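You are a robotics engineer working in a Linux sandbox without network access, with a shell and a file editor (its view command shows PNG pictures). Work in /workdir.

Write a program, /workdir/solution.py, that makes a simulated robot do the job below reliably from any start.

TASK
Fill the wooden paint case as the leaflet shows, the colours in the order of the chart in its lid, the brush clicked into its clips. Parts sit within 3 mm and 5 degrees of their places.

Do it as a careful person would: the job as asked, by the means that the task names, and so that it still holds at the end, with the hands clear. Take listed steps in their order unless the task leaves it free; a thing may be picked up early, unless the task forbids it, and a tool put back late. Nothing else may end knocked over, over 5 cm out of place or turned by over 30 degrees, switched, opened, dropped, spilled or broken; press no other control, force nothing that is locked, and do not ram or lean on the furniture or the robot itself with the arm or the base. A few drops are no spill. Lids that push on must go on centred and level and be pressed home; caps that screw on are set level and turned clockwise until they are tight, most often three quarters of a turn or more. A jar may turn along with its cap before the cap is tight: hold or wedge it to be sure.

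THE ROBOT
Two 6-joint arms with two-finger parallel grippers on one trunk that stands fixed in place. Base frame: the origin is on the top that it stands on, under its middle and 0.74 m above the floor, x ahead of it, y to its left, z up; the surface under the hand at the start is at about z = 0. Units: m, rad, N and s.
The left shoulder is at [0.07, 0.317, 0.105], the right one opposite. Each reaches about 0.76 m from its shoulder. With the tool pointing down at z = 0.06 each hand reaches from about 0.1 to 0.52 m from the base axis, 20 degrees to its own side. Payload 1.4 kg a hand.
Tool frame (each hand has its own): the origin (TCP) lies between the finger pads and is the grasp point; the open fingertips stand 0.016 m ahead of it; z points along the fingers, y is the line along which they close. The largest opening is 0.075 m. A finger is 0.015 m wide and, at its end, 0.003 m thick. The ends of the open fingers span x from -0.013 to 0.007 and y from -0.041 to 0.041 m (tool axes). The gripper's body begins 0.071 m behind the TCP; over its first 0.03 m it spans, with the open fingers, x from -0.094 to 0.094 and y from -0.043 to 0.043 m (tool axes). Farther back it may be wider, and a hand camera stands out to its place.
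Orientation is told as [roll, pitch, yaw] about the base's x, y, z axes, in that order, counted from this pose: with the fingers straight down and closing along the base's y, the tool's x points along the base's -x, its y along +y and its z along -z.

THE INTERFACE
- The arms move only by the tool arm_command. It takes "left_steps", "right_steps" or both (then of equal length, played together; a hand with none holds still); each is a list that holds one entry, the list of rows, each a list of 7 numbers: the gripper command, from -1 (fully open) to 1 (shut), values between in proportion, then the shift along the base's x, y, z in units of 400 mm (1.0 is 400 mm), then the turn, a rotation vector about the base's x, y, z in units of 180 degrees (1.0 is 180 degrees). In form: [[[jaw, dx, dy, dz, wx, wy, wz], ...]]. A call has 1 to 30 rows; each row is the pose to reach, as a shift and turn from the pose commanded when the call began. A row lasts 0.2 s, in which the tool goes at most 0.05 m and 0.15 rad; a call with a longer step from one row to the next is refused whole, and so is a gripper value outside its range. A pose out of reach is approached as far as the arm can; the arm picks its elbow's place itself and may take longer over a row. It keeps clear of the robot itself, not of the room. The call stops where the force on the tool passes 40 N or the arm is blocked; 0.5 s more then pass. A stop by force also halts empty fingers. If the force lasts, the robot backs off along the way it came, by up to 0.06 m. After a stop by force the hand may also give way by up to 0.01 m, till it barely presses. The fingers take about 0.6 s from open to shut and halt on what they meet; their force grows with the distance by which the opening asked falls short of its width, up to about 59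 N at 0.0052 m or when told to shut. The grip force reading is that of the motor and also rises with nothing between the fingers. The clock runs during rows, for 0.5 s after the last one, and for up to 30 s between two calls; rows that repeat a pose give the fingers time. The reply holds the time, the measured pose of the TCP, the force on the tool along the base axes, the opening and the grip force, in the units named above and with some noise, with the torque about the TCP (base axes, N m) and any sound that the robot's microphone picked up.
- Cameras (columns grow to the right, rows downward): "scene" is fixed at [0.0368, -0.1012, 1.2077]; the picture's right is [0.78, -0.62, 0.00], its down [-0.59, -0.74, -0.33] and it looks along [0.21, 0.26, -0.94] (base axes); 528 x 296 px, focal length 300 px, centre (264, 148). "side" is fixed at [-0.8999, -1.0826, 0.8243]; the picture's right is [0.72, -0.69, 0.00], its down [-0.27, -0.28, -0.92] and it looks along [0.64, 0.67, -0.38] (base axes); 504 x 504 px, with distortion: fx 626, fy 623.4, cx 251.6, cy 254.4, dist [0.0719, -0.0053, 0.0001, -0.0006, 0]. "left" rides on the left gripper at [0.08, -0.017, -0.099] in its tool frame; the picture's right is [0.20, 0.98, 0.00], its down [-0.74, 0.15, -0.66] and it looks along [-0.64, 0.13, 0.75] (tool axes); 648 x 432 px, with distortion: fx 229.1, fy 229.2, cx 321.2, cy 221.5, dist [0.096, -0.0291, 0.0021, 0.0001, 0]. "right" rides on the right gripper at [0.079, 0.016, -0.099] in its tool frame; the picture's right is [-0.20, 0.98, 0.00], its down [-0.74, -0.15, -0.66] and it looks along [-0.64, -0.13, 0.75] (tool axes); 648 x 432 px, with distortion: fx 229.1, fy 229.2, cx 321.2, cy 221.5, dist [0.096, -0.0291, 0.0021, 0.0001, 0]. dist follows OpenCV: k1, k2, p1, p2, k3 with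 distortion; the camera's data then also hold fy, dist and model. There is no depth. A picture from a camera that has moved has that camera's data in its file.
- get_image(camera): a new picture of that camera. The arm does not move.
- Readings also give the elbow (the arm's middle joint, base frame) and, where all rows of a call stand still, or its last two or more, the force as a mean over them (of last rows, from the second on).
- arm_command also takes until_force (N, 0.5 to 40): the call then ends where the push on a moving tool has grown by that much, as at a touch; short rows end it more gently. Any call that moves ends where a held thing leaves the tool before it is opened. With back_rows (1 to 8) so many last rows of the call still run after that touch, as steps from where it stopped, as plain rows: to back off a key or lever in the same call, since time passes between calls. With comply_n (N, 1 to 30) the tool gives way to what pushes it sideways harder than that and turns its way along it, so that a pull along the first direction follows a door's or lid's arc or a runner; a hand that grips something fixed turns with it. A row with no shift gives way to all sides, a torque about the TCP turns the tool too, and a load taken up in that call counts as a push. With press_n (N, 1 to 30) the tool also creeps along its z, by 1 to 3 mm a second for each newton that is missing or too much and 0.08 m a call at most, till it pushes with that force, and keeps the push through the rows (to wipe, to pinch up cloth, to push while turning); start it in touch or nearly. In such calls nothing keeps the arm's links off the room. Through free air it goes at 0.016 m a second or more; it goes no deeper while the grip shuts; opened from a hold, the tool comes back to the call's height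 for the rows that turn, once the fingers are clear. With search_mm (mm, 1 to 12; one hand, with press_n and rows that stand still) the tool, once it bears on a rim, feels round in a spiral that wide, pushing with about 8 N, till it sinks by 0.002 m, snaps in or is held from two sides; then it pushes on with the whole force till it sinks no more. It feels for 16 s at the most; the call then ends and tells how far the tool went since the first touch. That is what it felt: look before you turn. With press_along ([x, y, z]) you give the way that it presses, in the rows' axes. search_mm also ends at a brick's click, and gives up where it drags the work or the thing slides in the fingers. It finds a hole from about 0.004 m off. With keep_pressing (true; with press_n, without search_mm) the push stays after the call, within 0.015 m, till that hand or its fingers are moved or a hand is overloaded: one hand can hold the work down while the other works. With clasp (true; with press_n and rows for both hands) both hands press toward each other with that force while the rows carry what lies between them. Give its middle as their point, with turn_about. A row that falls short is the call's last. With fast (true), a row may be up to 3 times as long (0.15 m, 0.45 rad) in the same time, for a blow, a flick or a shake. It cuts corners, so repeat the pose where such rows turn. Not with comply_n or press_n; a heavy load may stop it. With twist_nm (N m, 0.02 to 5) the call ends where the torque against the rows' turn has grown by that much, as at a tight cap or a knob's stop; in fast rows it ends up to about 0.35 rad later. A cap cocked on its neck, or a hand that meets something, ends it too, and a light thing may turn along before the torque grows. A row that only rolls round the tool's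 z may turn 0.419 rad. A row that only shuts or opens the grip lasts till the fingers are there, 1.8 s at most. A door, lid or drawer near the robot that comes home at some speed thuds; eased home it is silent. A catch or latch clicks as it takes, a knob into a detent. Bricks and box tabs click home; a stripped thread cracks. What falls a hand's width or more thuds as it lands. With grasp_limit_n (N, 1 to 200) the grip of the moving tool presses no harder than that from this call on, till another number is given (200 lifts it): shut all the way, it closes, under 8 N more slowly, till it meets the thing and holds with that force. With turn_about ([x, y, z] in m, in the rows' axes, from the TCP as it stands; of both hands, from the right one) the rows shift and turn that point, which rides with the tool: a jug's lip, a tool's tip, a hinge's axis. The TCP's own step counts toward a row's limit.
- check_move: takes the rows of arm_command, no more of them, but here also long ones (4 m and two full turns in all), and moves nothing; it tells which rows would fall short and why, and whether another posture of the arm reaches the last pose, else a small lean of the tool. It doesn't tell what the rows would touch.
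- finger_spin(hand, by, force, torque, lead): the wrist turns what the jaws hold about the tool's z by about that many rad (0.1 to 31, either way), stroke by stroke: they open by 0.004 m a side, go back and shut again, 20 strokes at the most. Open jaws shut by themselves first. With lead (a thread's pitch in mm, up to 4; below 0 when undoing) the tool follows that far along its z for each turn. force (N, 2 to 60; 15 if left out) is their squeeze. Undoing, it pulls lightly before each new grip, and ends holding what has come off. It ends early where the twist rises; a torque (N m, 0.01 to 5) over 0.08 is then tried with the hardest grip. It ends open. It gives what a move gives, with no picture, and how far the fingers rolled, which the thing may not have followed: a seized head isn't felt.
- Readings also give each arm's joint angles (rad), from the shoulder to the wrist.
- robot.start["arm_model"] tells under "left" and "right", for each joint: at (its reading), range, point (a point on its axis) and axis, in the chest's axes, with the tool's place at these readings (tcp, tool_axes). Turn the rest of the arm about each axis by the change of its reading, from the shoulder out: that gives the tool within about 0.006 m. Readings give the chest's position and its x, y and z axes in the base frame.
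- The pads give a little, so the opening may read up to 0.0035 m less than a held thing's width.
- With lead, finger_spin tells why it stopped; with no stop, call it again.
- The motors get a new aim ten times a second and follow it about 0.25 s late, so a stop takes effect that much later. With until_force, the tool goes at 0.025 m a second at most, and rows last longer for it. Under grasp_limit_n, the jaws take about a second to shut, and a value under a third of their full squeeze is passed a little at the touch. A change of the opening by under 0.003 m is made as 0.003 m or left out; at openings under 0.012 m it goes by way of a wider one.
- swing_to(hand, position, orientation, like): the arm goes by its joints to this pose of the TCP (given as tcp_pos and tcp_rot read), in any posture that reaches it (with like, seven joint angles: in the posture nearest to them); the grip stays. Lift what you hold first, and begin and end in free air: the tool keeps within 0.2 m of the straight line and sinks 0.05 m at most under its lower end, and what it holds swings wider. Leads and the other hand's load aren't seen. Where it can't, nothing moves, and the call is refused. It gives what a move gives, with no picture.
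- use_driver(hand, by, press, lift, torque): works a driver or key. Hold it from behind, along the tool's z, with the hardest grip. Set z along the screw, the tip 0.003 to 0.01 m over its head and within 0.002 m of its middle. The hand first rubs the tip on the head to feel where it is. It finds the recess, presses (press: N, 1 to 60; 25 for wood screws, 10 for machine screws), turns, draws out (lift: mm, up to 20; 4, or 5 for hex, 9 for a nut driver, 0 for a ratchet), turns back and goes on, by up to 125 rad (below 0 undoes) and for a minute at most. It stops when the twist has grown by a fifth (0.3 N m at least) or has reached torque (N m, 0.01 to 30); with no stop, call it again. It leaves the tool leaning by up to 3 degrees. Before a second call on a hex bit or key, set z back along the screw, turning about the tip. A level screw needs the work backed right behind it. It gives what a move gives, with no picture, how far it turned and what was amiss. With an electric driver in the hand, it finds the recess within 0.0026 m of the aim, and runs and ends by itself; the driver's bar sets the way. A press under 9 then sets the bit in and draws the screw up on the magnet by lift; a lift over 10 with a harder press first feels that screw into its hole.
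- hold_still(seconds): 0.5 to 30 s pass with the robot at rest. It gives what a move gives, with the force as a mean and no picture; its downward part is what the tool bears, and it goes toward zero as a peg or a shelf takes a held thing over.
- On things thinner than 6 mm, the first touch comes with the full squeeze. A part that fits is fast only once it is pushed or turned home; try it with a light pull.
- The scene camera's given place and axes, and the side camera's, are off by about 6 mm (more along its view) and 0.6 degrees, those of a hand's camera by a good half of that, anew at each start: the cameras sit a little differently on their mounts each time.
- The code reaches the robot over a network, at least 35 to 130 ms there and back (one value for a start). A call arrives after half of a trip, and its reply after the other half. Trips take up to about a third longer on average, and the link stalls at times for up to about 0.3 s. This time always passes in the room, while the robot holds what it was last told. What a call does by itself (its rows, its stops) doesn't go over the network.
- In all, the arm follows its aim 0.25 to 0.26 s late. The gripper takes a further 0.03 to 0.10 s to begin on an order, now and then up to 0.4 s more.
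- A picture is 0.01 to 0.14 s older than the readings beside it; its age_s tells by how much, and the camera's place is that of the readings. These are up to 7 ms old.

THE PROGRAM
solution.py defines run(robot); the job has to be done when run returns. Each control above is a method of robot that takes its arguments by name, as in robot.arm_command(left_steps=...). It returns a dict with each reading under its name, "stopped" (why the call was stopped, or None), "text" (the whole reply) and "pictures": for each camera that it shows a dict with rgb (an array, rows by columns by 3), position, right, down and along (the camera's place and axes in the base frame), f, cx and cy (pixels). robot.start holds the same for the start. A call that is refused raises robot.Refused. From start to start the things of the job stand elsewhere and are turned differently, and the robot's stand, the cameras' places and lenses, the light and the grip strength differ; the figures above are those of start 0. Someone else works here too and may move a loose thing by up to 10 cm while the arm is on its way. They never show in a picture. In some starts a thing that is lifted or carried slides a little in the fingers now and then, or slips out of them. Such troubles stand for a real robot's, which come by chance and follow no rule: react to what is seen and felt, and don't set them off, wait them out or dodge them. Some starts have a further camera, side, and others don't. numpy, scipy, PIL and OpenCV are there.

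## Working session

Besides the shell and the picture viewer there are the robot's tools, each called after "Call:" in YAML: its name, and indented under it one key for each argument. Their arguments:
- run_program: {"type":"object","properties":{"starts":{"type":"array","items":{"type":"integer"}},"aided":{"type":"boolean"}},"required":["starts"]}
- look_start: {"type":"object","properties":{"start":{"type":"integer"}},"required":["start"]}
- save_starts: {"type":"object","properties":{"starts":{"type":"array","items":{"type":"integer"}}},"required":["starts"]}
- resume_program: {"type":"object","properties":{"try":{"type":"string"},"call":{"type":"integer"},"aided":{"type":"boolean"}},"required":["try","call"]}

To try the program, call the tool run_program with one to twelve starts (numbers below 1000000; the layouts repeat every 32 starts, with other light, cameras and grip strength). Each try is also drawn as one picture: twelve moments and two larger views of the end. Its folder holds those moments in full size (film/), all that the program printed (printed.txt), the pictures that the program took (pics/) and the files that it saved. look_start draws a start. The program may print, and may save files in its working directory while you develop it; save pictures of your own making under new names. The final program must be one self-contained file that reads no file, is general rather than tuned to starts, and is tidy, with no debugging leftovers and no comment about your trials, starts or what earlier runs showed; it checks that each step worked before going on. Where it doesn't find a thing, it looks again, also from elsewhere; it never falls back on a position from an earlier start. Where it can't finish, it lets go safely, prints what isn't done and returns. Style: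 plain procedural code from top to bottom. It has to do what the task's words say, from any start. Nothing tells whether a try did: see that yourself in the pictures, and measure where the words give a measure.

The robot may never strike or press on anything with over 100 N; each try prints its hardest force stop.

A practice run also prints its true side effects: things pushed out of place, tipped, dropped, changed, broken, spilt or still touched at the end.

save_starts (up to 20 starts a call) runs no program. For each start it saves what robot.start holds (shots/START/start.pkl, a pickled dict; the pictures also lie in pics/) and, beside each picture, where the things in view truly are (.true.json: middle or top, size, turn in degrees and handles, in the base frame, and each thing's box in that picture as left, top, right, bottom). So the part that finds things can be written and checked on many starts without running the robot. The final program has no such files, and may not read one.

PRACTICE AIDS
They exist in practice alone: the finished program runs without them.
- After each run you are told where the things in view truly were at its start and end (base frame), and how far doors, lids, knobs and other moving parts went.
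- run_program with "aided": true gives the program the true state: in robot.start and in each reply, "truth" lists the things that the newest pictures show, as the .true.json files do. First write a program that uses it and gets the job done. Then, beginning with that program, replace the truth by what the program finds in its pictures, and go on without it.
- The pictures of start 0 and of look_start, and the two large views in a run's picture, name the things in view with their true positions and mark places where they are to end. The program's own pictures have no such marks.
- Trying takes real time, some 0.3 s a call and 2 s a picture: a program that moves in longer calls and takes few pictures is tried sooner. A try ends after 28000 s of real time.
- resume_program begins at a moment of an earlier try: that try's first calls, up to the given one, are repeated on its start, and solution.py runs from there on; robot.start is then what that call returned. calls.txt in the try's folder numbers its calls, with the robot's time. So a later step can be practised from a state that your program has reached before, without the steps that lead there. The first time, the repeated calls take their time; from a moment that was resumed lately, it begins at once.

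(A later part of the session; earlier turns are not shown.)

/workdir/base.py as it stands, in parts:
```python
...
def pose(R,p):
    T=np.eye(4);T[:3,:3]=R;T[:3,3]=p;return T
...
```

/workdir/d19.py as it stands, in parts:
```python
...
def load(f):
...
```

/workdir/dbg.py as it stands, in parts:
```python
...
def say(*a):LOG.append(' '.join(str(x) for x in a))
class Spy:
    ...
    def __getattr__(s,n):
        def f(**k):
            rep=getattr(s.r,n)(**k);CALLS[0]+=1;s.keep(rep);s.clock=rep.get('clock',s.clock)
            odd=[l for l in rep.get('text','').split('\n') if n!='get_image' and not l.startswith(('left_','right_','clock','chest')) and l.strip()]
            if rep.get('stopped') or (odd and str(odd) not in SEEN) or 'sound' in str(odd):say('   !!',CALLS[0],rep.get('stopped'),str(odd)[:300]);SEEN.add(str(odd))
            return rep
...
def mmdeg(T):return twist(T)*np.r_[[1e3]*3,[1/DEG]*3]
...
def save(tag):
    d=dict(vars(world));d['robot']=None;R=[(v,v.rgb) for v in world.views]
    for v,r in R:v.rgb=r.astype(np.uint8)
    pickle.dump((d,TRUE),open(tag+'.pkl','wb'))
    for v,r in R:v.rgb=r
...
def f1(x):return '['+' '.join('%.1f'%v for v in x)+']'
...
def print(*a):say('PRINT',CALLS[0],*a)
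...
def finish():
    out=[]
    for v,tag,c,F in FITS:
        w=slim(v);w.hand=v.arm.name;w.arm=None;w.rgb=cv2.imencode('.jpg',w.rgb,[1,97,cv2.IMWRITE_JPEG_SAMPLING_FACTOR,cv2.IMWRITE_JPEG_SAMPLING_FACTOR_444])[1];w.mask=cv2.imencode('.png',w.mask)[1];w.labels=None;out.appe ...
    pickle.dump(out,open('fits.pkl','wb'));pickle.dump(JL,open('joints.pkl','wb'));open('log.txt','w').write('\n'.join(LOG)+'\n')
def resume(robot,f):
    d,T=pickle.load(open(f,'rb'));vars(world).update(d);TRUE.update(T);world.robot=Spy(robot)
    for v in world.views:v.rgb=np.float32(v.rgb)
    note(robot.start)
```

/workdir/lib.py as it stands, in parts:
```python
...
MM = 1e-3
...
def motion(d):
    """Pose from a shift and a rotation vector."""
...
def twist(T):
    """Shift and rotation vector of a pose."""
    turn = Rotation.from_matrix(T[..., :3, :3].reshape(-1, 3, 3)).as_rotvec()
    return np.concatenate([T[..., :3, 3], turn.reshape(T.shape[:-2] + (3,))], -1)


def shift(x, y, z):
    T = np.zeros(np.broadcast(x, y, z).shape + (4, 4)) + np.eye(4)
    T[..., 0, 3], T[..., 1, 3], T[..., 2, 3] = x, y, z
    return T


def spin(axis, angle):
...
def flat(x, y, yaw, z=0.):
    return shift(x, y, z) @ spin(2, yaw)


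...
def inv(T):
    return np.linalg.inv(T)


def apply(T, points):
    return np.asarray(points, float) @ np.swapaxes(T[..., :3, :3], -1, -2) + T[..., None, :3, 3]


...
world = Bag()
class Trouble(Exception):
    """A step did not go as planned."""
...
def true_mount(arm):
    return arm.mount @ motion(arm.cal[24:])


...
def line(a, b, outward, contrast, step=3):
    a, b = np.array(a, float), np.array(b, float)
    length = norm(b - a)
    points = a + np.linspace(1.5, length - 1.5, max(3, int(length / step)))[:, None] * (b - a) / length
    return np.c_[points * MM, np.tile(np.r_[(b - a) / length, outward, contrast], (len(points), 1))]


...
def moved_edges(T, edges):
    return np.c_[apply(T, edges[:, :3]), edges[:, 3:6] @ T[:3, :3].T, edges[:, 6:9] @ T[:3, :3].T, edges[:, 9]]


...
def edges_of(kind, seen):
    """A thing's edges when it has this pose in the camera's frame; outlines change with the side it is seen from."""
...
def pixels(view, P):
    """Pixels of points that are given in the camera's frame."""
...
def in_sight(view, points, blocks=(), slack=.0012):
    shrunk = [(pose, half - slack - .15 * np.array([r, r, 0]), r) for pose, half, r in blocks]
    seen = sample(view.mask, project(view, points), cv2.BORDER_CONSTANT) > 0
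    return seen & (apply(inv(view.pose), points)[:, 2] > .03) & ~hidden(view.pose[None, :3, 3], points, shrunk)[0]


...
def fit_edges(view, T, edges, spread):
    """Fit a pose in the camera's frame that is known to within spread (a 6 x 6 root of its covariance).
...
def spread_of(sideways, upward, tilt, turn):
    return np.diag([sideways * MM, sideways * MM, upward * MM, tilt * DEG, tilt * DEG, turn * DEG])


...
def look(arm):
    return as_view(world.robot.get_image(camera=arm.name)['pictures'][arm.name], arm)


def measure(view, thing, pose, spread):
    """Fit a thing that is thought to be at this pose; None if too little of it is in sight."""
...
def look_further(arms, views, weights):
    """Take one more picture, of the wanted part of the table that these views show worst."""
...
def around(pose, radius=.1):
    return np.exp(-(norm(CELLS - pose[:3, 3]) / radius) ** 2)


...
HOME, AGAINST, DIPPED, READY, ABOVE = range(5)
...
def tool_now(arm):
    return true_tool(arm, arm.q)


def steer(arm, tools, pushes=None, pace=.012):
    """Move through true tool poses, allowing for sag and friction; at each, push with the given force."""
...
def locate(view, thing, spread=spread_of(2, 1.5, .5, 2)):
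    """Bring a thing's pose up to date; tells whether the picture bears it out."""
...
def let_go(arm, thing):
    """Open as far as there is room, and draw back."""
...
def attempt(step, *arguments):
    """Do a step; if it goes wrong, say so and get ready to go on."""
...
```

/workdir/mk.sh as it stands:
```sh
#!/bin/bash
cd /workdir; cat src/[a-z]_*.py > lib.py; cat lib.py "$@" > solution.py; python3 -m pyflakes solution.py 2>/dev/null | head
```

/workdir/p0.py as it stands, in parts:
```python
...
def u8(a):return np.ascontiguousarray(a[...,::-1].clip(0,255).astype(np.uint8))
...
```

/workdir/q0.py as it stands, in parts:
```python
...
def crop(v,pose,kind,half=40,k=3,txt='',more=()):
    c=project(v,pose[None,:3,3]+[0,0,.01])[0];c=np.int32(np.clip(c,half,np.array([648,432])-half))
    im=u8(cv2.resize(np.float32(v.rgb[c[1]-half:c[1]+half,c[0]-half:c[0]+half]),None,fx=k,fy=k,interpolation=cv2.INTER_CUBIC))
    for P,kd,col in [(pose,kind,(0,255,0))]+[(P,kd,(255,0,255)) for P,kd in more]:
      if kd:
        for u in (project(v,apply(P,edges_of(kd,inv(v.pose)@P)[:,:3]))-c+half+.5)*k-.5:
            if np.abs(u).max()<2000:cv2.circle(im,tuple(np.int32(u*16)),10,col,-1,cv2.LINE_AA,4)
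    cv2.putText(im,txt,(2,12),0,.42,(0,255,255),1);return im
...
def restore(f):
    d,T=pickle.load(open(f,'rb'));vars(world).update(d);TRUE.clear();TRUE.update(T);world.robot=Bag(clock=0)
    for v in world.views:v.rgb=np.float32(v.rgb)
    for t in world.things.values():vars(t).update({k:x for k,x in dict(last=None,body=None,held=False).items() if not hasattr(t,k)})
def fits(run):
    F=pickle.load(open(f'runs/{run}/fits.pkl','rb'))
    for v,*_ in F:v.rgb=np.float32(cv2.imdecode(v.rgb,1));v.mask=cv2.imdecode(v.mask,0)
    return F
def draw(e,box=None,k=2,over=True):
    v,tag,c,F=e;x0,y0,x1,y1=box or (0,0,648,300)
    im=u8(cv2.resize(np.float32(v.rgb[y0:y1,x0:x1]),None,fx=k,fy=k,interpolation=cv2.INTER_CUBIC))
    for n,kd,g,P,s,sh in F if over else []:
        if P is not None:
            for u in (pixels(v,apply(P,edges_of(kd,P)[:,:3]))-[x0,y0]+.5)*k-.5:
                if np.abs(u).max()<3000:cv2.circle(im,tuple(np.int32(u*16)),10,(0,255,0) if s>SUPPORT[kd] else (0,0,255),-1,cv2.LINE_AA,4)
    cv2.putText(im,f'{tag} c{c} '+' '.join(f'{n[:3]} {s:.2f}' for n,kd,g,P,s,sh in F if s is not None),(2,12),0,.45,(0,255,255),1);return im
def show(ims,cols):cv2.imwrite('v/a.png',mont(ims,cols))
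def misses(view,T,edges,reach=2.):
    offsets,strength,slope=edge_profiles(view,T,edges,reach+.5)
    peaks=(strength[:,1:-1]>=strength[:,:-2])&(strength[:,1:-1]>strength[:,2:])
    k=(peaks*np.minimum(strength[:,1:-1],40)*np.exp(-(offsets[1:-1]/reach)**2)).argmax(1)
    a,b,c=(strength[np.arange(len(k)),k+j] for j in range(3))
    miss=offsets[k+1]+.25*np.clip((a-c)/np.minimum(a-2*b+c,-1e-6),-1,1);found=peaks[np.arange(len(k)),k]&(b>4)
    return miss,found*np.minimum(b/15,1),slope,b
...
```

View /workdir/v/a.png

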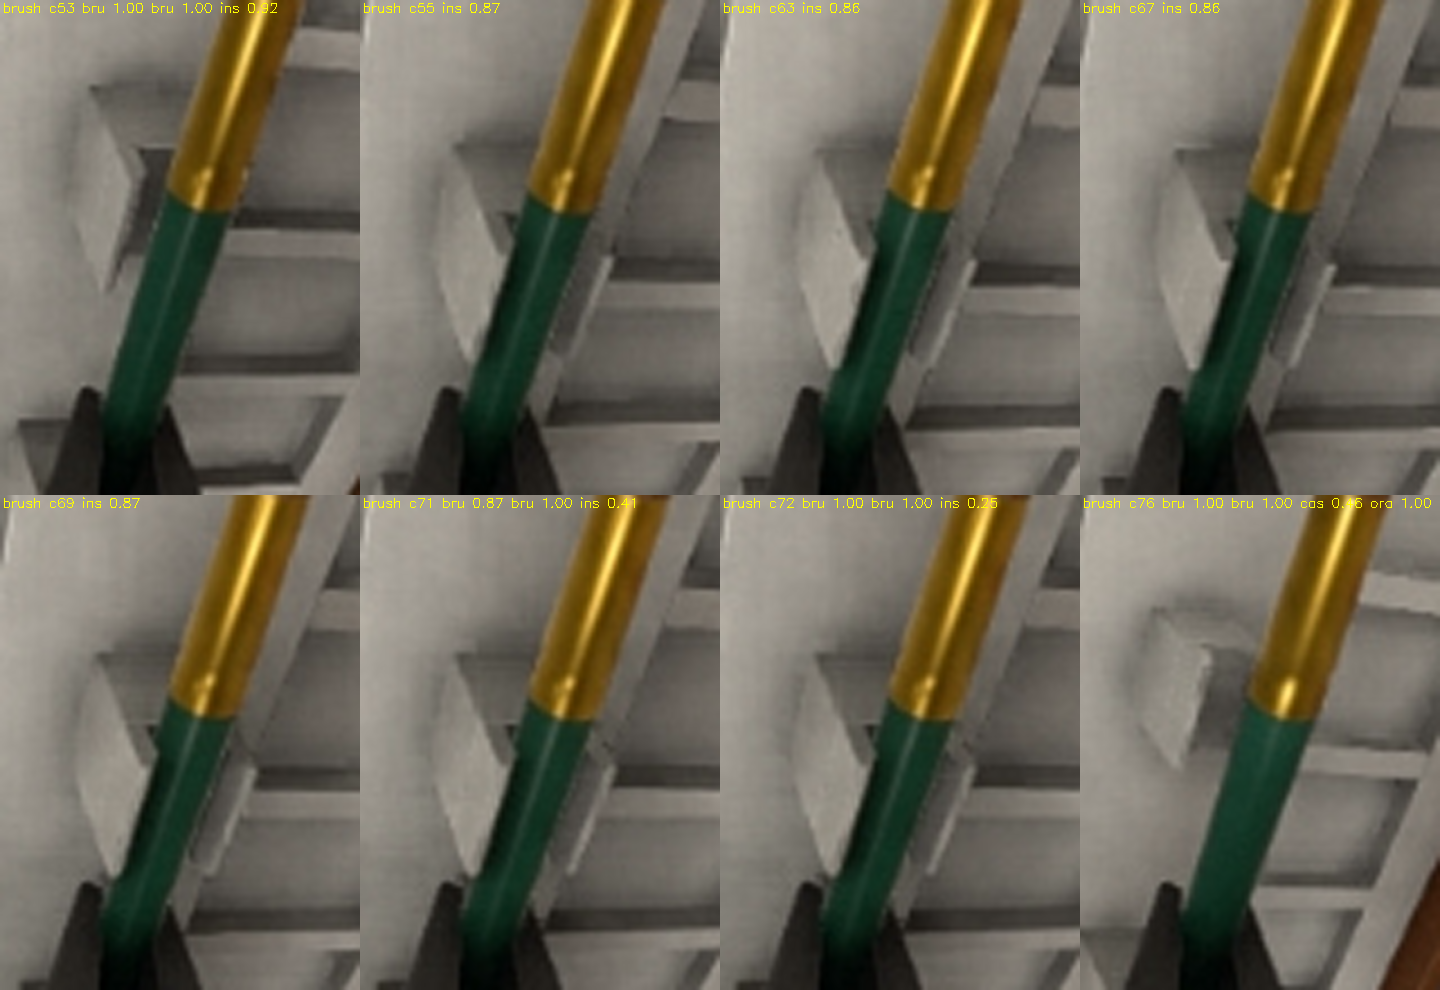

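```bash
cd /workdir && ls runs/014_start19/film runs/014_start19/pics | head -40; ls start0 start0/pics shots/19 shots/19/pics; python3 -c "
import json
d=json.load(open('shots/19/pics/000_scene.true.json'));print(d.keys());print(json.dumps(d['things'][:3]))
for k in d:
    if k!='things':print(k,d[k])
"
```

```text
runs/014_start19/film:
00_162s.png
01_172s.png
02_192s.png
03_203s.png
04_217s.png
05_229s.png
06_254s.png
07_267s.png
08_283s.png
09_300s.png
10_336s.png
11_336s.png

runs/014_start19/pics:
073_right.json
073_right.png
075_right.json
075_right.png
077_right.json
077_right.png
083_right.json
083_right.png
090_right.json
090_right.png
096_right.json
096_right.png
099_right.json
099_right.png
102_right.json
102_right.png
107_right.json
107_right.png
113_left.json
113_left.png
115_left.json
115_left.png
123_left.json
123_left.png
130_left.json
shots/19:
pics
start.pkl

shots/19/pics:
000_left.json
000_left.png
000_left.true.json
000_right.json
000_right.png
000_right.true.json
000_scene.json
000_scene.png
000_scene.true.json
000_side.json
000_side.png
000_side.true.json

start0:
pics

start0/pics:
000_left.json
000_left.png
000_right.json
000_right.png
000_scene.json
000_scene.png
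000_side.json
000_side.png
dict_keys(['time_s', 'things'])
[{"name": "wooden paint case", "centre": [0.534, 0.04, 0.013], "size": [0.296, 0.152, 0.026], "yaw": -87.0, "tilt": 0, "foot_top_z": [0.0, 0.026], "box": [229, 80, 308, 138]}, {"name": "white pan insert", "centre": [0.52, -0.289, 0.016], "size": [0.219, 0.139, 0.031], "yaw": -68.0, "tilt": 0, "foot_top_z": [0.0, 0.031], "box": [310, 61, 361, 111]}, {"name": "yellow paint pan", "centre": [0.295, 0.265, 0.008], "size": [0.024, 0.036, 0.016], "yaw": -92.0, "tilt": 0, "foot_top_z": [0.0, 0.016]}]
time_s 0.0
```

View /workdir/runs/014_start19/film.png

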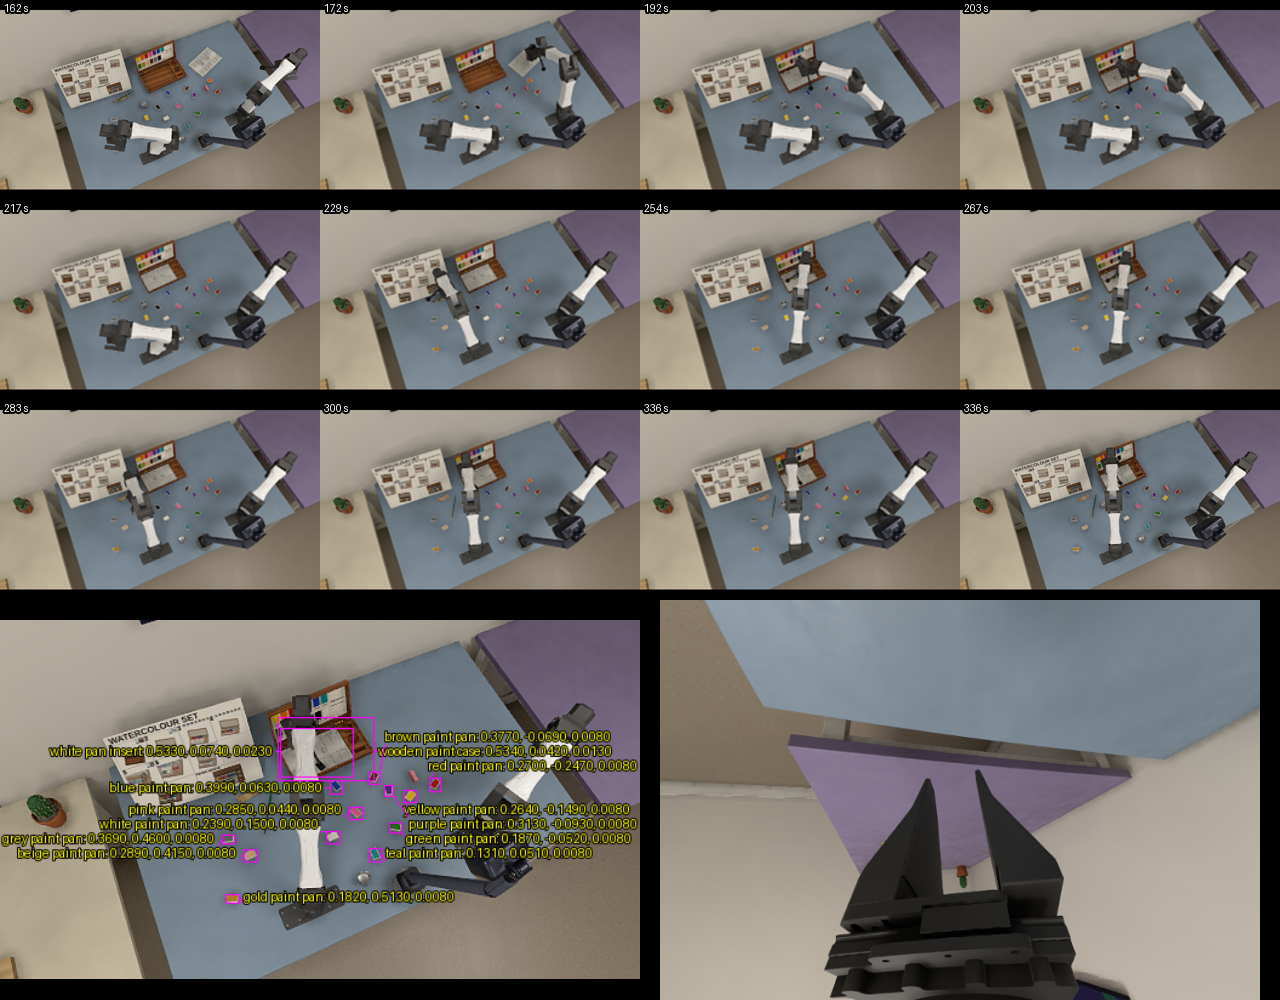

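```bash
cd /workdir
python3 - <<'EOF'
s=open('dbg.py').read()
s=s.replace("not l.startswith(('left_','right_','clock','chest')) and l.strip()]","not l.startswith(('left_','right_','clock','chest','left joints allow','right joints allow')) and l.strip()]+[k for k in rep if k not in SEEN and not SEEN.add(k) and CALLS[0]>3]")
s=s.replace("if rep.get('stopped') or (odd and str(odd) not in SEEN) or 'sound' in str(odd):","if rep.get('stopped') or odd:")
open('dbg.py','w').write(s)
EOF
cat > t6.py <<'EOF'
def run(robot):
    resume(robot,'/workdir/runs/014_start19/insert.pkl');T=world.things
    try:
        attempt(carry_on,T['brush'])
    except Exception:
        import traceback;say('CRASH',traceback.format_exc())
    finally:finish()
def click_in(arm,tools):
    ins=world.things['insert'];P=ins.pose
    def st(tag,tool,push):
        r=steer(arm,[tool],[push],.006);v=look(arm)
        f=measure(v,ins,P,spread_of(2,4,.7,1));b=inv(v.pose@inv(true_mount(arm))@arm.held.in_hand)@f.place
        say('  ',CALLS[0],tag,push,'F',f1(arm.force),'z read %.1f'%((tool_now(arm)-tools[HOME])[2,3]*1e3),'brush in insert',f1(inv(b)[:3,3]*1e3),'ins',round(f.support,2),f1(mmdeg(inv(P)@f.place)))
        return r
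    r=st('down',tools[DIPPED],[0,0,0]);say(r['text']);say(list(r))
    st('home',tools[HOME],[0,0,0])
    for f in (2,6,12,18,24):
        st('press',tools[HOME],[0,0,-f]);st('rest',tools[HOME],[0,0,0]);st('pull',shift(0,0,.004)@tools[HOME],[0,0,0]);st('pull',shift(0,0,.009)@tools[HOME],[0,0,0]);st('back',tools[HOME],[0,0,0])
    let_go(arm,arm.held);v=look(arm);measure(v,ins,P,spread_of(2,4,.7,1));save('brush')
    views=[]
    for _ in range(4):
        look_further(world.arms,views,around(P,.05));measure(views[-1],ins,P,spread_of(2,4,.7,1))
    raise Trouble('end')
EOF
./mk.sh dbg.py t6.py
```

```text
(no output)
```

Call:
resume_program:
  try: "014_start19"
  call: 82
  aided: true

```text
start 19: the program ran to its end; ended at 350 s after 92 calls; force stops 0; side effects: none; picture: runs/015_start19/film.png
truly, at the start (base frame, m): wooden paint case middle [0.534, 0.04, 0.013], turned -87.0 degrees; white pan insert middle [0.52, -0.289, 0.016], turned -68.0 degrees; yellow paint pan middle [0.295, 0.265, 0.008], turned -92.0 degrees; orange paint pan middle [0.369, -0.241, 0.008], turned 0.0 degrees; red paint pan middle [0.27, -0.247, 0.008], turned -149.0 degrees; pink paint pan middle [0.285, 0.044, 0.008], turned -71.0 degrees; purple paint pan middle [0.313, -0.093, 0.008], turned -110.0 degrees; blue paint pan middle [0.399, 0.063, 0.008], turned 104.0 degrees; teal paint pan middle [0.131, 0.051, 0.008], turned 88.0 degrees; green paint pan middle [0.187, -0.052, 0.008], turned -33.0 degrees; gold paint pan middle [0.182, 0.513, 0.008], turned -27.0 degrees; beige paint pan middle [0.289, 0.415, 0.008], turned 5.0 degrees; brown paint pan middle [0.377, -0.069, 0.008], turned -140.0 degrees; grey paint pan middle [0.369, 0.46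, 0.008], turned 162.0 degrees; black paint pan middle [0.331, 0.168, 0.008], turned -73.0 degrees; white paint pan middle [0.239, 0.15, 0.008], turned -178.0 degrees
truly, at the end (base frame, m): wooden paint case middle [0.534, 0.04, 0.013], turned -87.0 degrees; white pan insert middle [0.531, 0.073, 0.023], turned -87.0 degrees; yellow paint pan middle [0.295, 0.265, 0.008], turned -92.0 degrees; orange paint pan middle [0.369, -0.241, 0.008], turned 0.0 degrees; red paint pan middle [0.27, -0.247, 0.008], turned -149.0 degrees; pink paint pan middle [0.285, 0.044, 0.008], turned -71.0 degrees; purple paint pan middle [0.313, -0.093, 0.008], turned -110.0 degrees; blue paint pan middle [0.399, 0.063, 0.008], turned 104.0 degrees; teal paint pan middle [0.131, 0.051, 0.008], turned 88.0 degrees; green paint pan middle [0.187, -0.052, 0.008], turned -33.0 degrees; gold paint pan middle [0.182, 0.513, 0.008], turned -27.0 degrees; beige paint pan middle [0.289, 0.415, 0.008], turned 5.0 degrees; brown paint pan middle [0.377, -0.069, 0.008], turned -140.0 degrees; grey paint pan middle [0.369, 0.46, 0.008], turned 162.0 degrees; black paint pan middle [0.331, 0.168, 0.008], turned -73.0 degrees; white paint pan middle [0.239, 0.15, 0.008], turned -178.0 degrees
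```

```bash
cd /workdir && cat runs/015_start19/log.txt | cut -c1-260; python3 -c "
from q0 import *
F=fits('015_start19');print(len(F))
show([draw(F[i],(0,0,648,432),1.1,False) for i in range(len(F)-5,len(F))],2)
"
```

```text
brush call 0 ('left', 0.8, 'w', 8, 'lean', 8, '') 0.3s
   !! 5 None ['taken']
   c5 loc brush (0.96, 0.59) [-2.0 -0.4 -1.0 0.0 -0.1 0.1] 
   c7 loc brush (0.95, 0.61) [-0.6 -0.0 -0.9 0.0 -0.1 -0.2] 
   !! 9 None ['left_mean force', 'right_mean force']
   c12 load [1.0, 1.0]  [-0.3 0.4 0.7 -0.1 -0.9 0.4] w6.8 F [0.6 -0.8 0.4]
   c12 loc insert (0.9, 0.71) [-0.6 1.3 -0.1 0.1 0.0 -0.0] rel [-1.0 1.8 34.8 -0.2 0.8 -0.6]
   c18 load [1.0, 1.0]  [-0.2 0.4 0.3 -0.2 -1.3 -0.0] w6.8 F [1.2 -0.6 0.9]
   c18 loc insert (0.94, 0.71) [0.1 0.1 0.2 -0.0 -0.2 0.1] rel [0.8 1.7 9.9 0.2 0.3 0.2]
   c21 load [1.0, 1.0]  [-0.2 0.4 0.7 -0.1 -0.4 0.6] w6.8 F [1.0 -0.2 -0.2]
   c21 loc insert (0.96, 0.69) [0.3 -0.5 -0.5 0.0 0.1 -0.1] rel [0.3 0.1 11.7 -0.0 -0.7 -0.1]
   23 down [0, 0, 0] F [1.9 -1.7 0.2] z read 6.1 brush in insert [0.5 -1.2 32.1] ins 0.93 [-0.6 0.4 0.1 -0.0 0.0 0.2]
clock: 243.2
left_tcp_pos: [0.5257, 0.0676, 0.0539]
left_tcp_rot: [0.309, -0.173, -1.516]
left_contact_force: [1.9, -1.7, 0.2]
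left_ft_torque: [0.03, -0.01, -0.01]
left_grip_width: 0.0068
left_grip_force: 45.7
left_joint angles: [0.543, 0.794, 0.0, 1.028, 0.969, 1.606, -0.953]
left_elbow: [0.238, 0.1919, 0.2901]
right_tcp_pos: [0.1442, -0.4648, 0.2308]
right_tcp_rot: [-0.002, -0.397, -1.098]
right_contact_force: [-0.8, -0.4, 0.1]
right_ft_torque: [0.01, 0.01, -0.02]
right_grip_width: 0.0298
right_grip_force: 0.1
right_joint angles: [-1.096, -0.419, 0.0, 1.719, 1.445, 1.573, 0.002]
right_elbow: [0.0199, -0.2219, 0.346]
left joints allow a turn about the tool's z of: [1.047, -3.142]
chest position: [-0.0001, -0.0001, 0.1048]
chest axes: [[1.0, 0.0, 0.0], [0.0, 1.0, 0.0], [0.0, 0.0, 1.0]]
['stopped', 'text', 'clock', 'left_tcp_pos', 'left_tcp_rot', 'left_contact_force', 'left_ft_torque', 'left_grip_width', 'left_grip_force', 'left_joint angles', 'left_elbow', 'right_tcp_pos', 'right_tcp_rot', 'right_contact_force', 'right_ft_torque', 'right_gri
   25 home [0, 0, 0] F [0.8 -2.1 -0.6] z read 0.5 brush in insert [1.0 0.8 26.7] ins 0.88 [-0.1 -1.0 0.2 -0.0 0.0 0.2]
   27 press [0, 0, -2] F [1.5 -0.5 2.0] z read -0.4 brush in insert [0.8 0.8 26.6] ins 0.87 [-0.1 -1.2 -0.5 -0.1 -0.0 0.1]
   29 rest [0, 0, 0] F [-1.4 0.2 -0.1] z read 0.4 brush in insert [0.4 0.9 26.8] ins 0.88 [-0.1 -1.3 -0.1 -0.1 0.1 0.1]
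   31 pull [0, 0, 0] F [0.0 0.7 -0.8] z read 3.5 brush in insert [-0.1 0.3 29.8] ins 0.87 [0.0 -1.3 -0.0 -0.1 0.1 0.1]
   33 pull [0, 0, 0] F [1.2 0.2 0.2] z read 8.1 brush in insert [0.4 -0.6 34.3] ins 0.88 [0.0 -1.1 0.3 -0.1 0.1 0.1]
   35 back [0, 0, 0] F [1.3 -0.4 1.8] z read -0.0 brush in insert [-0.1 0.9 26.5] ins 0.87 [0.2 -1.1 -0.1 -0.0 0.1 0.0]
   37 press [0, 0, -6] F [-0.4 0.6 4.3] z read -2.0 brush in insert [-0.1 0.8 26.5] ins 0.88 [0.1 -2.1 -2.3 -0.4 -0.0 0.1]
   39 rest [0, 0, 0] F [-0.3 1.2 -0.4] z read 0.0 brush in insert [-0.2 0.8 26.5] ins 0.87 [0.2 -1.1 -0.1 -0.0 0.1 0.1]
   41 pull [0, 0, 0] F [0.0 -0.4 -0.4] z read 4.5 brush in insert [0.2 0.2 30.6] ins 0.88 [0.2 -1.3 -0.0 -0.1 0.1 0.1]
   43 pull [0, 0, 0] F [1.1 -1.1 0.6] z read 10.4 brush in insert [0.4 0.4 36.8] ins 0.88 [0.0 -1.2 -0.2 -0.1 0.1 0.0]
   45 back [0, 0, 0] F [0.7 -0.1 0.9] z read -0.1 brush in insert [0.4 0.9 26.4] ins 0.87 [0.2 -1.3 -0.1 -0.1 0.1 0.0]
   !! 46 None ['heard: snap', 'heard']
   47 press [0, 0, -12] F [2.5 -2.3 11.0] z read -3.6 brush in insert [2.0 0.9 26.5] ins 0.87 [-0.1 -3.1 -3.8 -0.7 0.1 0.1]
   49 rest [0, 0, 0] F [0.2 0.7 -1.2] z read 0.8 brush in insert [2.0 0.9 26.5] ins 0.88 [-0.7 -0.9 0.7 0.1 0.1 0.1]
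   51 pull [0, 0, 0] F [-0.3 0.6 -1.4] z read 0.7 brush in insert [2.0 0.9 26.5] ins 0.88 [-0.7 -1.1 0.6 -0.2 0.2 0.1]
   53 pull [0, 0, 0] F [0.7 0.5 -0.4] z read 7.0 brush in insert [2.0 0.9 26.5] ins 0.96 [-0.6 -1.2 6.8 -0.1 0.0 0.1]
   55 back [0, 0, 0] F [-0.3 0.2 -0.6] z read 0.0 brush in insert [2.0 0.9 26.5] ins 0.87 [-0.7 -1.0 -0.2 -0.0 0.1 0.1]
   57 press [0, 0, -18] F [-0.8 -0.4 15.7] z read -5.9 brush in insert [2.0 0.8 26.4] ins 0.86 [-0.5 -4.8 -5.9 -1.2 0.2 -0.0]
   59 rest [0, 0, 0] F [0.7 0.2 -0.4] z read 0.2 brush in insert [2.0 0.9 26.3] ins 0.87 [-1.0 -0.7 0.2 -0.0 0.1 0.1]
   61 pull [0, 0, 0] F [-0.7 0.1 -2.4] z read 1.3 brush in insert [2.0 1.0 26.3] ins 0.88 [-0.2 -1.3 1.4 -0.2 -0.3 0.1]
   63 pull [0, 0, 0] F [-1.2 1.2 -1.5] z read 5.2 brush in insert [2.0 1.0 26.3] ins 0.95 [-0.5 -1.1 5.5 -0.4 -0.1 0.1]
   65 back [0, 0, 0] F [1.5 -1.1 1.2] z read -0.0 brush in insert [2.1 1.0 26.1] ins 0.88 [-0.6 -0.9 0.2 0.0 0.2 0.1]
   68 press [0, 0, -24] F [1.5 -0.7 21.1] z read -9.7 brush in insert [2.0 0.9 26.0] ins 0.86 [-1.5 -6.7 -9.3 -1.6 0.4 0.0]
   71 rest [0, 0, 0] F [1.9 -1.8 0.4] z read 0.1 brush in insert [2.0 1.1 25.8] ins 0.87 [-1.2 -0.7 0.4 0.0 0.1 0.2]
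   73 pull [0, 0, 0] F [0.9 -0.3 -0.7] z read 0.3 brush in insert [2.0 1.1 25.8] ins 0.88 [-1.1 -0.8 1.2 -0.0 0.2 0.2]
   75 pull [0, 0, 0] F [0.0 0.5 -2.0] z read 9.2 brush in insert [2.0 1.0 25.8] ins 0.98 [-0.3 -1.2 9.6 -0.0 0.0 0.1]
   77 back [0, 0, 0] F [1.1 -1.0 1.4] z read -0.7 brush in insert [2.0 1.1 25.8] ins 0.88 [-0.3 -0.7 0.2 -0.1 0.1 0.2]
PRINT 91 end
37
```

View /workdir/v/a.png

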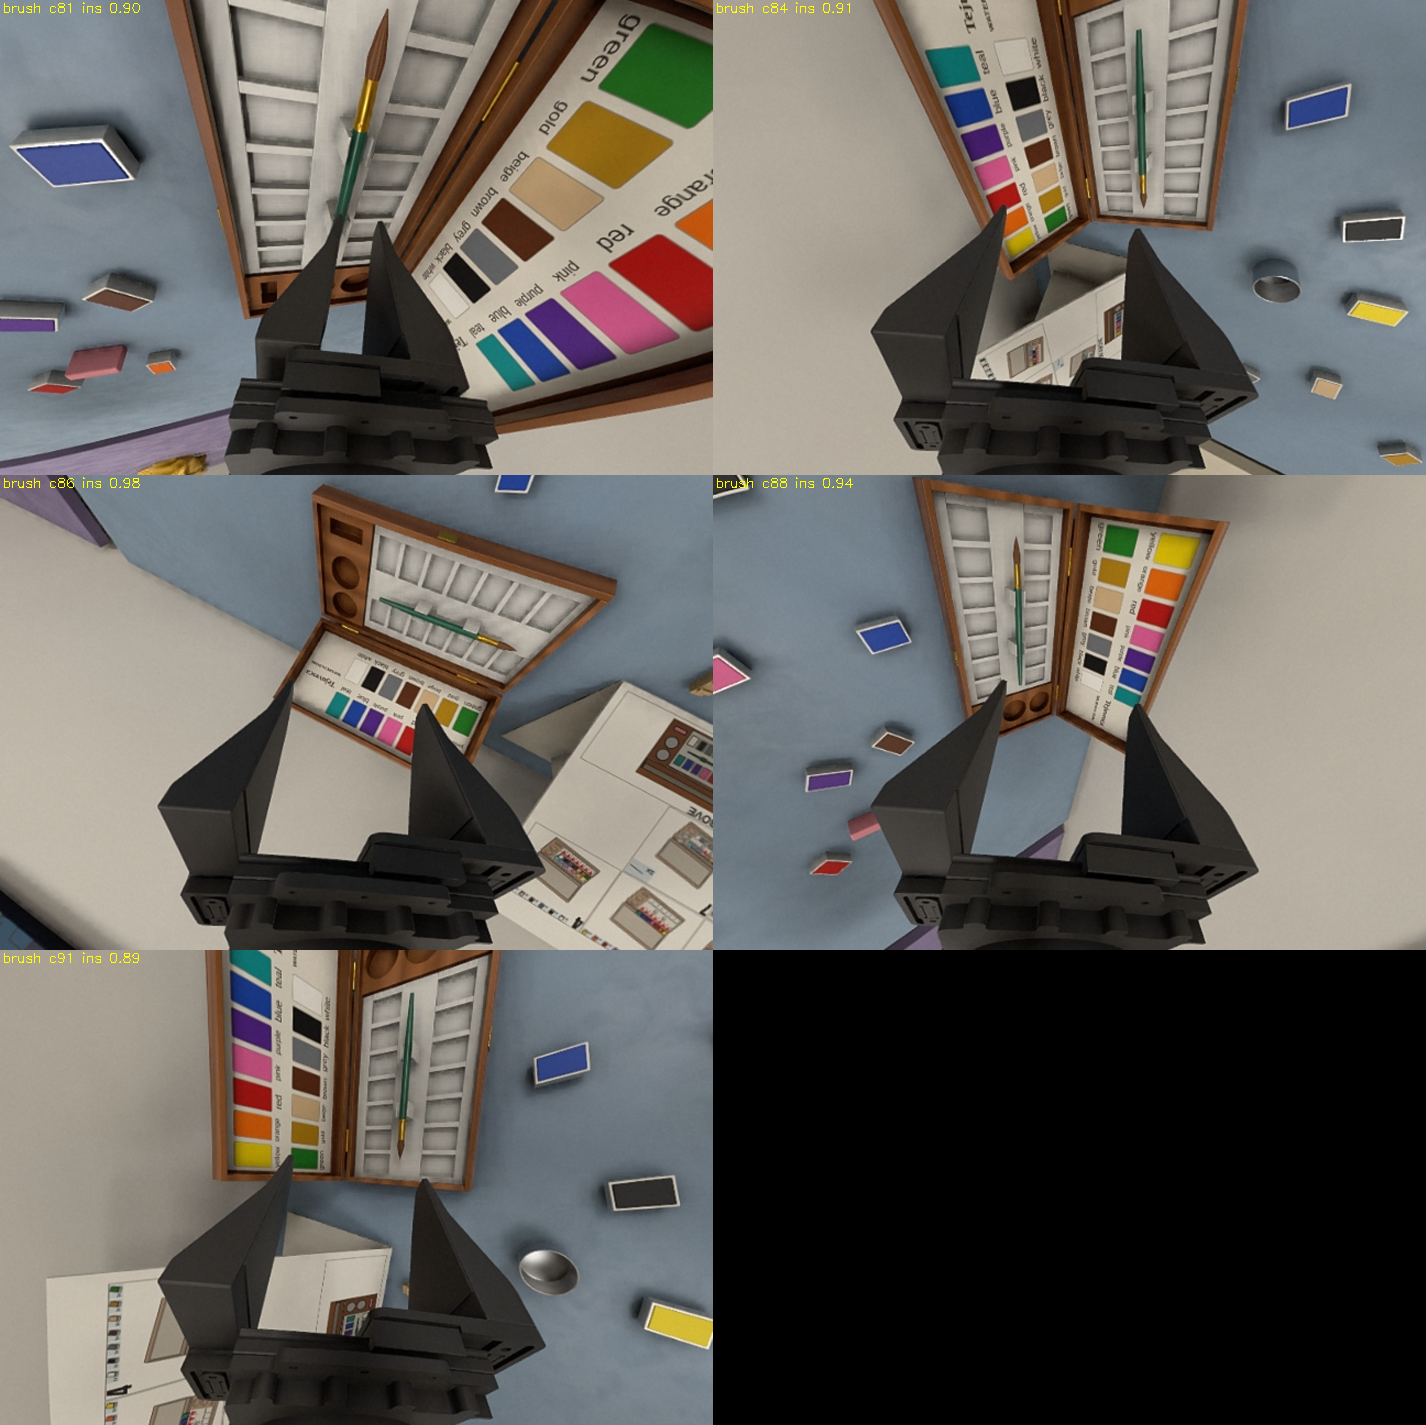

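```bash
cd /workdir && cat > q2.py <<'EOF'
from q0 import *
F=fits('015_start19')
restore('runs/015_start19/brush.pkl')
rows=[]
T0=flat(0,0,np.pi,.0265)
for r in range(4):
  H=np.eye(6)*1e-3;H[3,3]=1e6;g=np.zeros(6);ims=[]
  for e in F[-5:]:
    v=e[0];I=e[3][-1][3]
    seen=I@T0;E=edges_of('brush',seen)
    P=v.pose@seen
    ok=in_sight(v,apply(P,E[:,:3]),[])&(np.abs(np.abs(E[:,0])-.030)>.012)|(np.abs(E[:,6])>.5)&in_sight(v,apply(P,E[:,:3]),[])
    f=fit_edges(v,seen,E[ok],spread_of(2,2,1,1))
    d=twist(inv(seen)@f.pose);A=f.root.T@f.root;H+=A;g+=A@d+f.root.T@f.residual
    if r==3:print(e[2],ok.sum(),round(f.support,2),mmdeg(inv(T0)@inv(I)@f.pose))
    ims.append(crop(v,P@shift(0,0,-.01),None,110,2,more=[(P,'brush')]))
  T0=T0@motion(np.linalg.solve(H,g));print(T0[:3,3]*1e3,mmdeg(spin(2,np.pi)@T0)[3:])
show(ims,3)
EOF
python3 q2.py
```

```text
[ 0.3  0.  28.7] [0.  0.  0.5]
[ 0.3  0.  28.7] [0.  0.  0.5]
[ 0.3  0.  28.7] [0.  0.  0.5]
81 27 1.0 [-1.4 -0.9 -2.7 -0.  -0.2 -0.3]
84 60 1.0 [ 0.3 -0.1  0.2 -0.   0.  -0.1]
86 60 1.0 [ 0.4  0.6  0.7  0.   0.2 -0.2]
88 60 1.0 [-0.2  0.1  0.3 -0.   0.  -0.1]
91 60 1.0 [-0.2 -0.1  0.   0.   0.1 -0.1]
[ 0.3  0.  28.7] [0.  0.  0.5]
```

View /workdir/v/a.png

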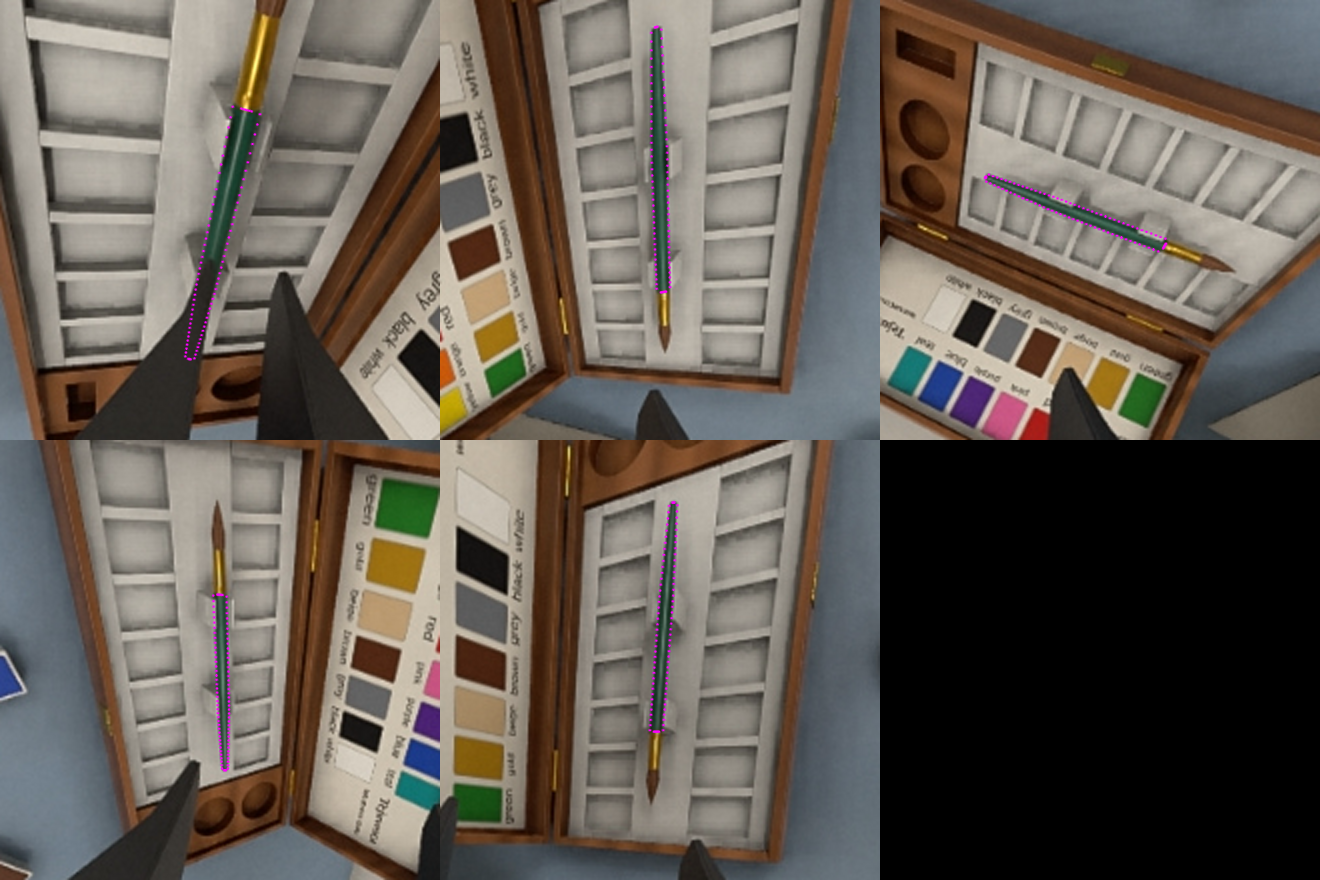

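```bash
cd /workdir && cat > q3.py <<'EOF'
from q0 import *
F=fits('015_start19')
restore('runs/015_start19/brush.pkl')
T0=flat(0,0,np.pi,.0287)
ims=[]
for e in [F[-5],F[-10],F[-17],F[-4],F[-3],F[-2],F[-1]]:
    v=e[0];I=e[3][-1][3];seen=I@T0;eye=inv(seen)[:3,3];R=spin(0,np.arctan2(-eye[1],eye[2]))
    X,Y=np.meshgrid(np.arange(-92,92,.125),np.arange(-8,8,.125))
    uv=pixels(v,apply(seen@R,np.stack([X,Y,0*X],-1)*MM));im=u8(cv2.remap(v.rgb,np.float32(uv),None,cv2.INTER_CUBIC))
    for x in range(-90,91,10):cv2.line(im,(int((x+92)*8),0),(int((x+92)*8),8),(0,255,255),1)
    for y in (-4,4):im[int((y+8)*8),::6]=(255,0,255)
    cv2.putText(im,f'c{e[2]} eye {eye*1e3}',(2,24),0,.45,(0,255,255),1)
    ims.append(im)
show(ims,1)
EOF
python3 q3.py
```

```text
(no output)
```

View /workdir/v/a.png

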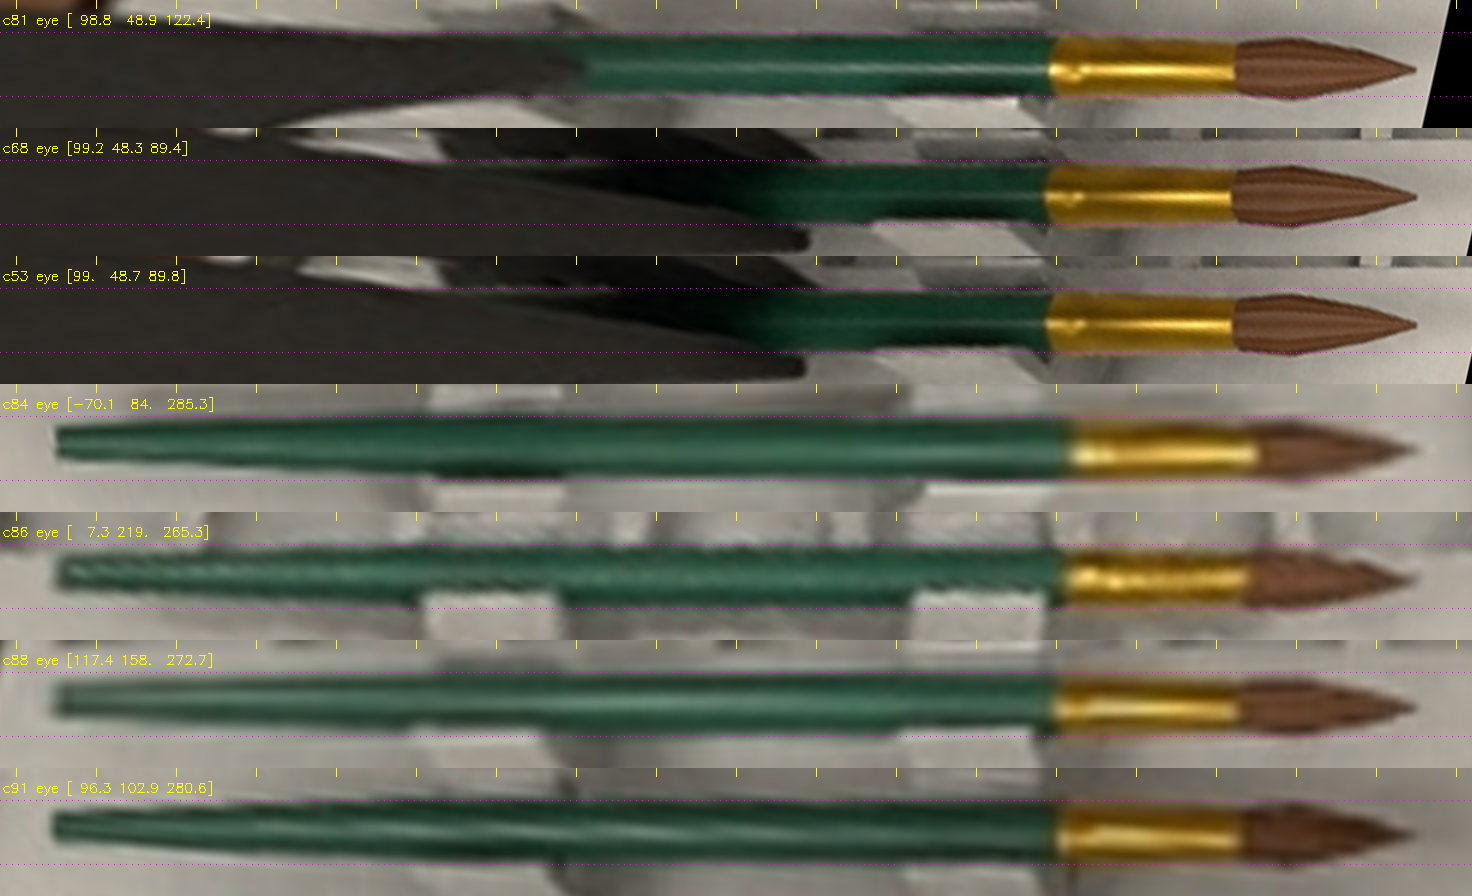

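```bash
cd /workdir && cat > q4.py <<'EOF'
from q0 import *
F=fits('015_start19')
restore('runs/015_start19/brush.pkl')
XS=[-85,-60,-35,-10,15,41,41.01,64,64.01,70,77,85]
def model(p):
    r=p[:12];E=[]
    for s in (-1,1):
        for k in range(11):
            if XS[k+1]-XS[k]>1:E.append(line([XS[k],s*r[k],0],[XS[k+1],s*r[k+1],0],[0,s,0],0,2))
    E+= [line([p[12],-2.5,3.5],[p[12],2.5,3.5],[1,0,0],-1,1),line([p[13],-2.5,3.1],[p[13],2.5,3.1],[1,0,0],1,1),line([p[14],-2,0],[p[14],2,0],[-1,0,0],0,1)]
    return E
p=np.array([2,3,3.7,3.75,3.75,3.7,3.9,3.3,3.2,3.8,2.6,.2,41,64,-85,28.])
n0=[len(e) for e in model(p)]
def edges(p,I):
    seen=I@flat(0,0,np.pi,p[15]*MM);eye=inv(seen)[:3,3]
    E=model(p);E=[e if len(e)==n else e[np.int32(np.linspace(0,len(e)-1,n))] for e,n in zip(E,n0)]
    return moved_edges(flat(0,0,np.pi,p[15]*MM)@spin(0,np.arctan2(-eye[1],eye[2])),np.vstack(E))
for it in range(6):
    H=np.eye(16)*.3;g=np.zeros(16)
    for e in [F[-5],F[-12],F[-17],F[-4],F[-3],F[-2],F[-1]]:
        v=e[0];I=e[3][-1][3];E=edges(p,I)
        ok=in_sight(v,apply(v.pose@I,E[:,:3]),[])&((np.abs(np.abs(E[:,0])-.030)>.013)|(np.abs(E[:,6])>.5))
        m,w,S,_=misses(v,I,E[ok],2);w=w/(1+(m/.8)**2)**2
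        J=np.array([((edges(p+1e-3*d,I)[ok,:3]-E[ok,:3])*S[:,:3]).sum(1)/1e-3 for d in np.eye(16)]).T
        H+=J.T@(J*w[:,None]);g+=J.T@(w*m)
        if it==5:print(e[2],ok.sum(),np.median(np.abs(m)).round(2),np.round(m[np.abs(E[ok,6])>.5],2).tolist())
    p+=np.linalg.solve(H,g)
print(np.round(p,2).tolist())
EOF
python3 q4.py
```

```text
81 82 0.27 [-0.18, -0.06, -0.16, -0.13, -0.06, 0.37, 0.05, -0.16, -0.03, 0.09]
63 53 0.33 [-0.29, -0.12, -0.13, -0.1, -0.09, 0.31, -0.11, -0.21, -0.21, -0.15]
53 54 0.34 [-0.04, -0.03, 0.02, 0.11, 0.15, 0.63, -0.04, -0.19, -0.27, -0.24]
84 126 0.29 [0.48, 0.49, 0.45, 0.46, 0.42, 0.69, 0.58, 0.63, 0.66, 0.58, -0.36, -0.35, -0.31, -0.32]
86 126 0.21 [0.57, 0.8, 0.67, 0.78, 0.66, 0.36, 0.27, 0.4, 0.33, 0.45, 0.02, 0.02, -0.01, -0.02]
88 126 0.17 [-0.1, -0.12, -0.07, -0.05, 0.02, 0.0, -0.03, 0.13, 0.11, 0.17, 0.35, 0.36, 0.36, 0.36]
91 126 0.2 [0.06, 0.05, 0.02, -0.0, -0.0, 0.09, 0.05, 0.04, 0.04, 0.02, 0.74, 0.75, 0.77, 0.7]
[1.37, 2.52, 4.0, 3.83, 3.85, 3.13, 3.52, 3.29, 3.36, 3.96, 2.47, 0.16, 40.48, 62.91, -85.36, 28.16]
```

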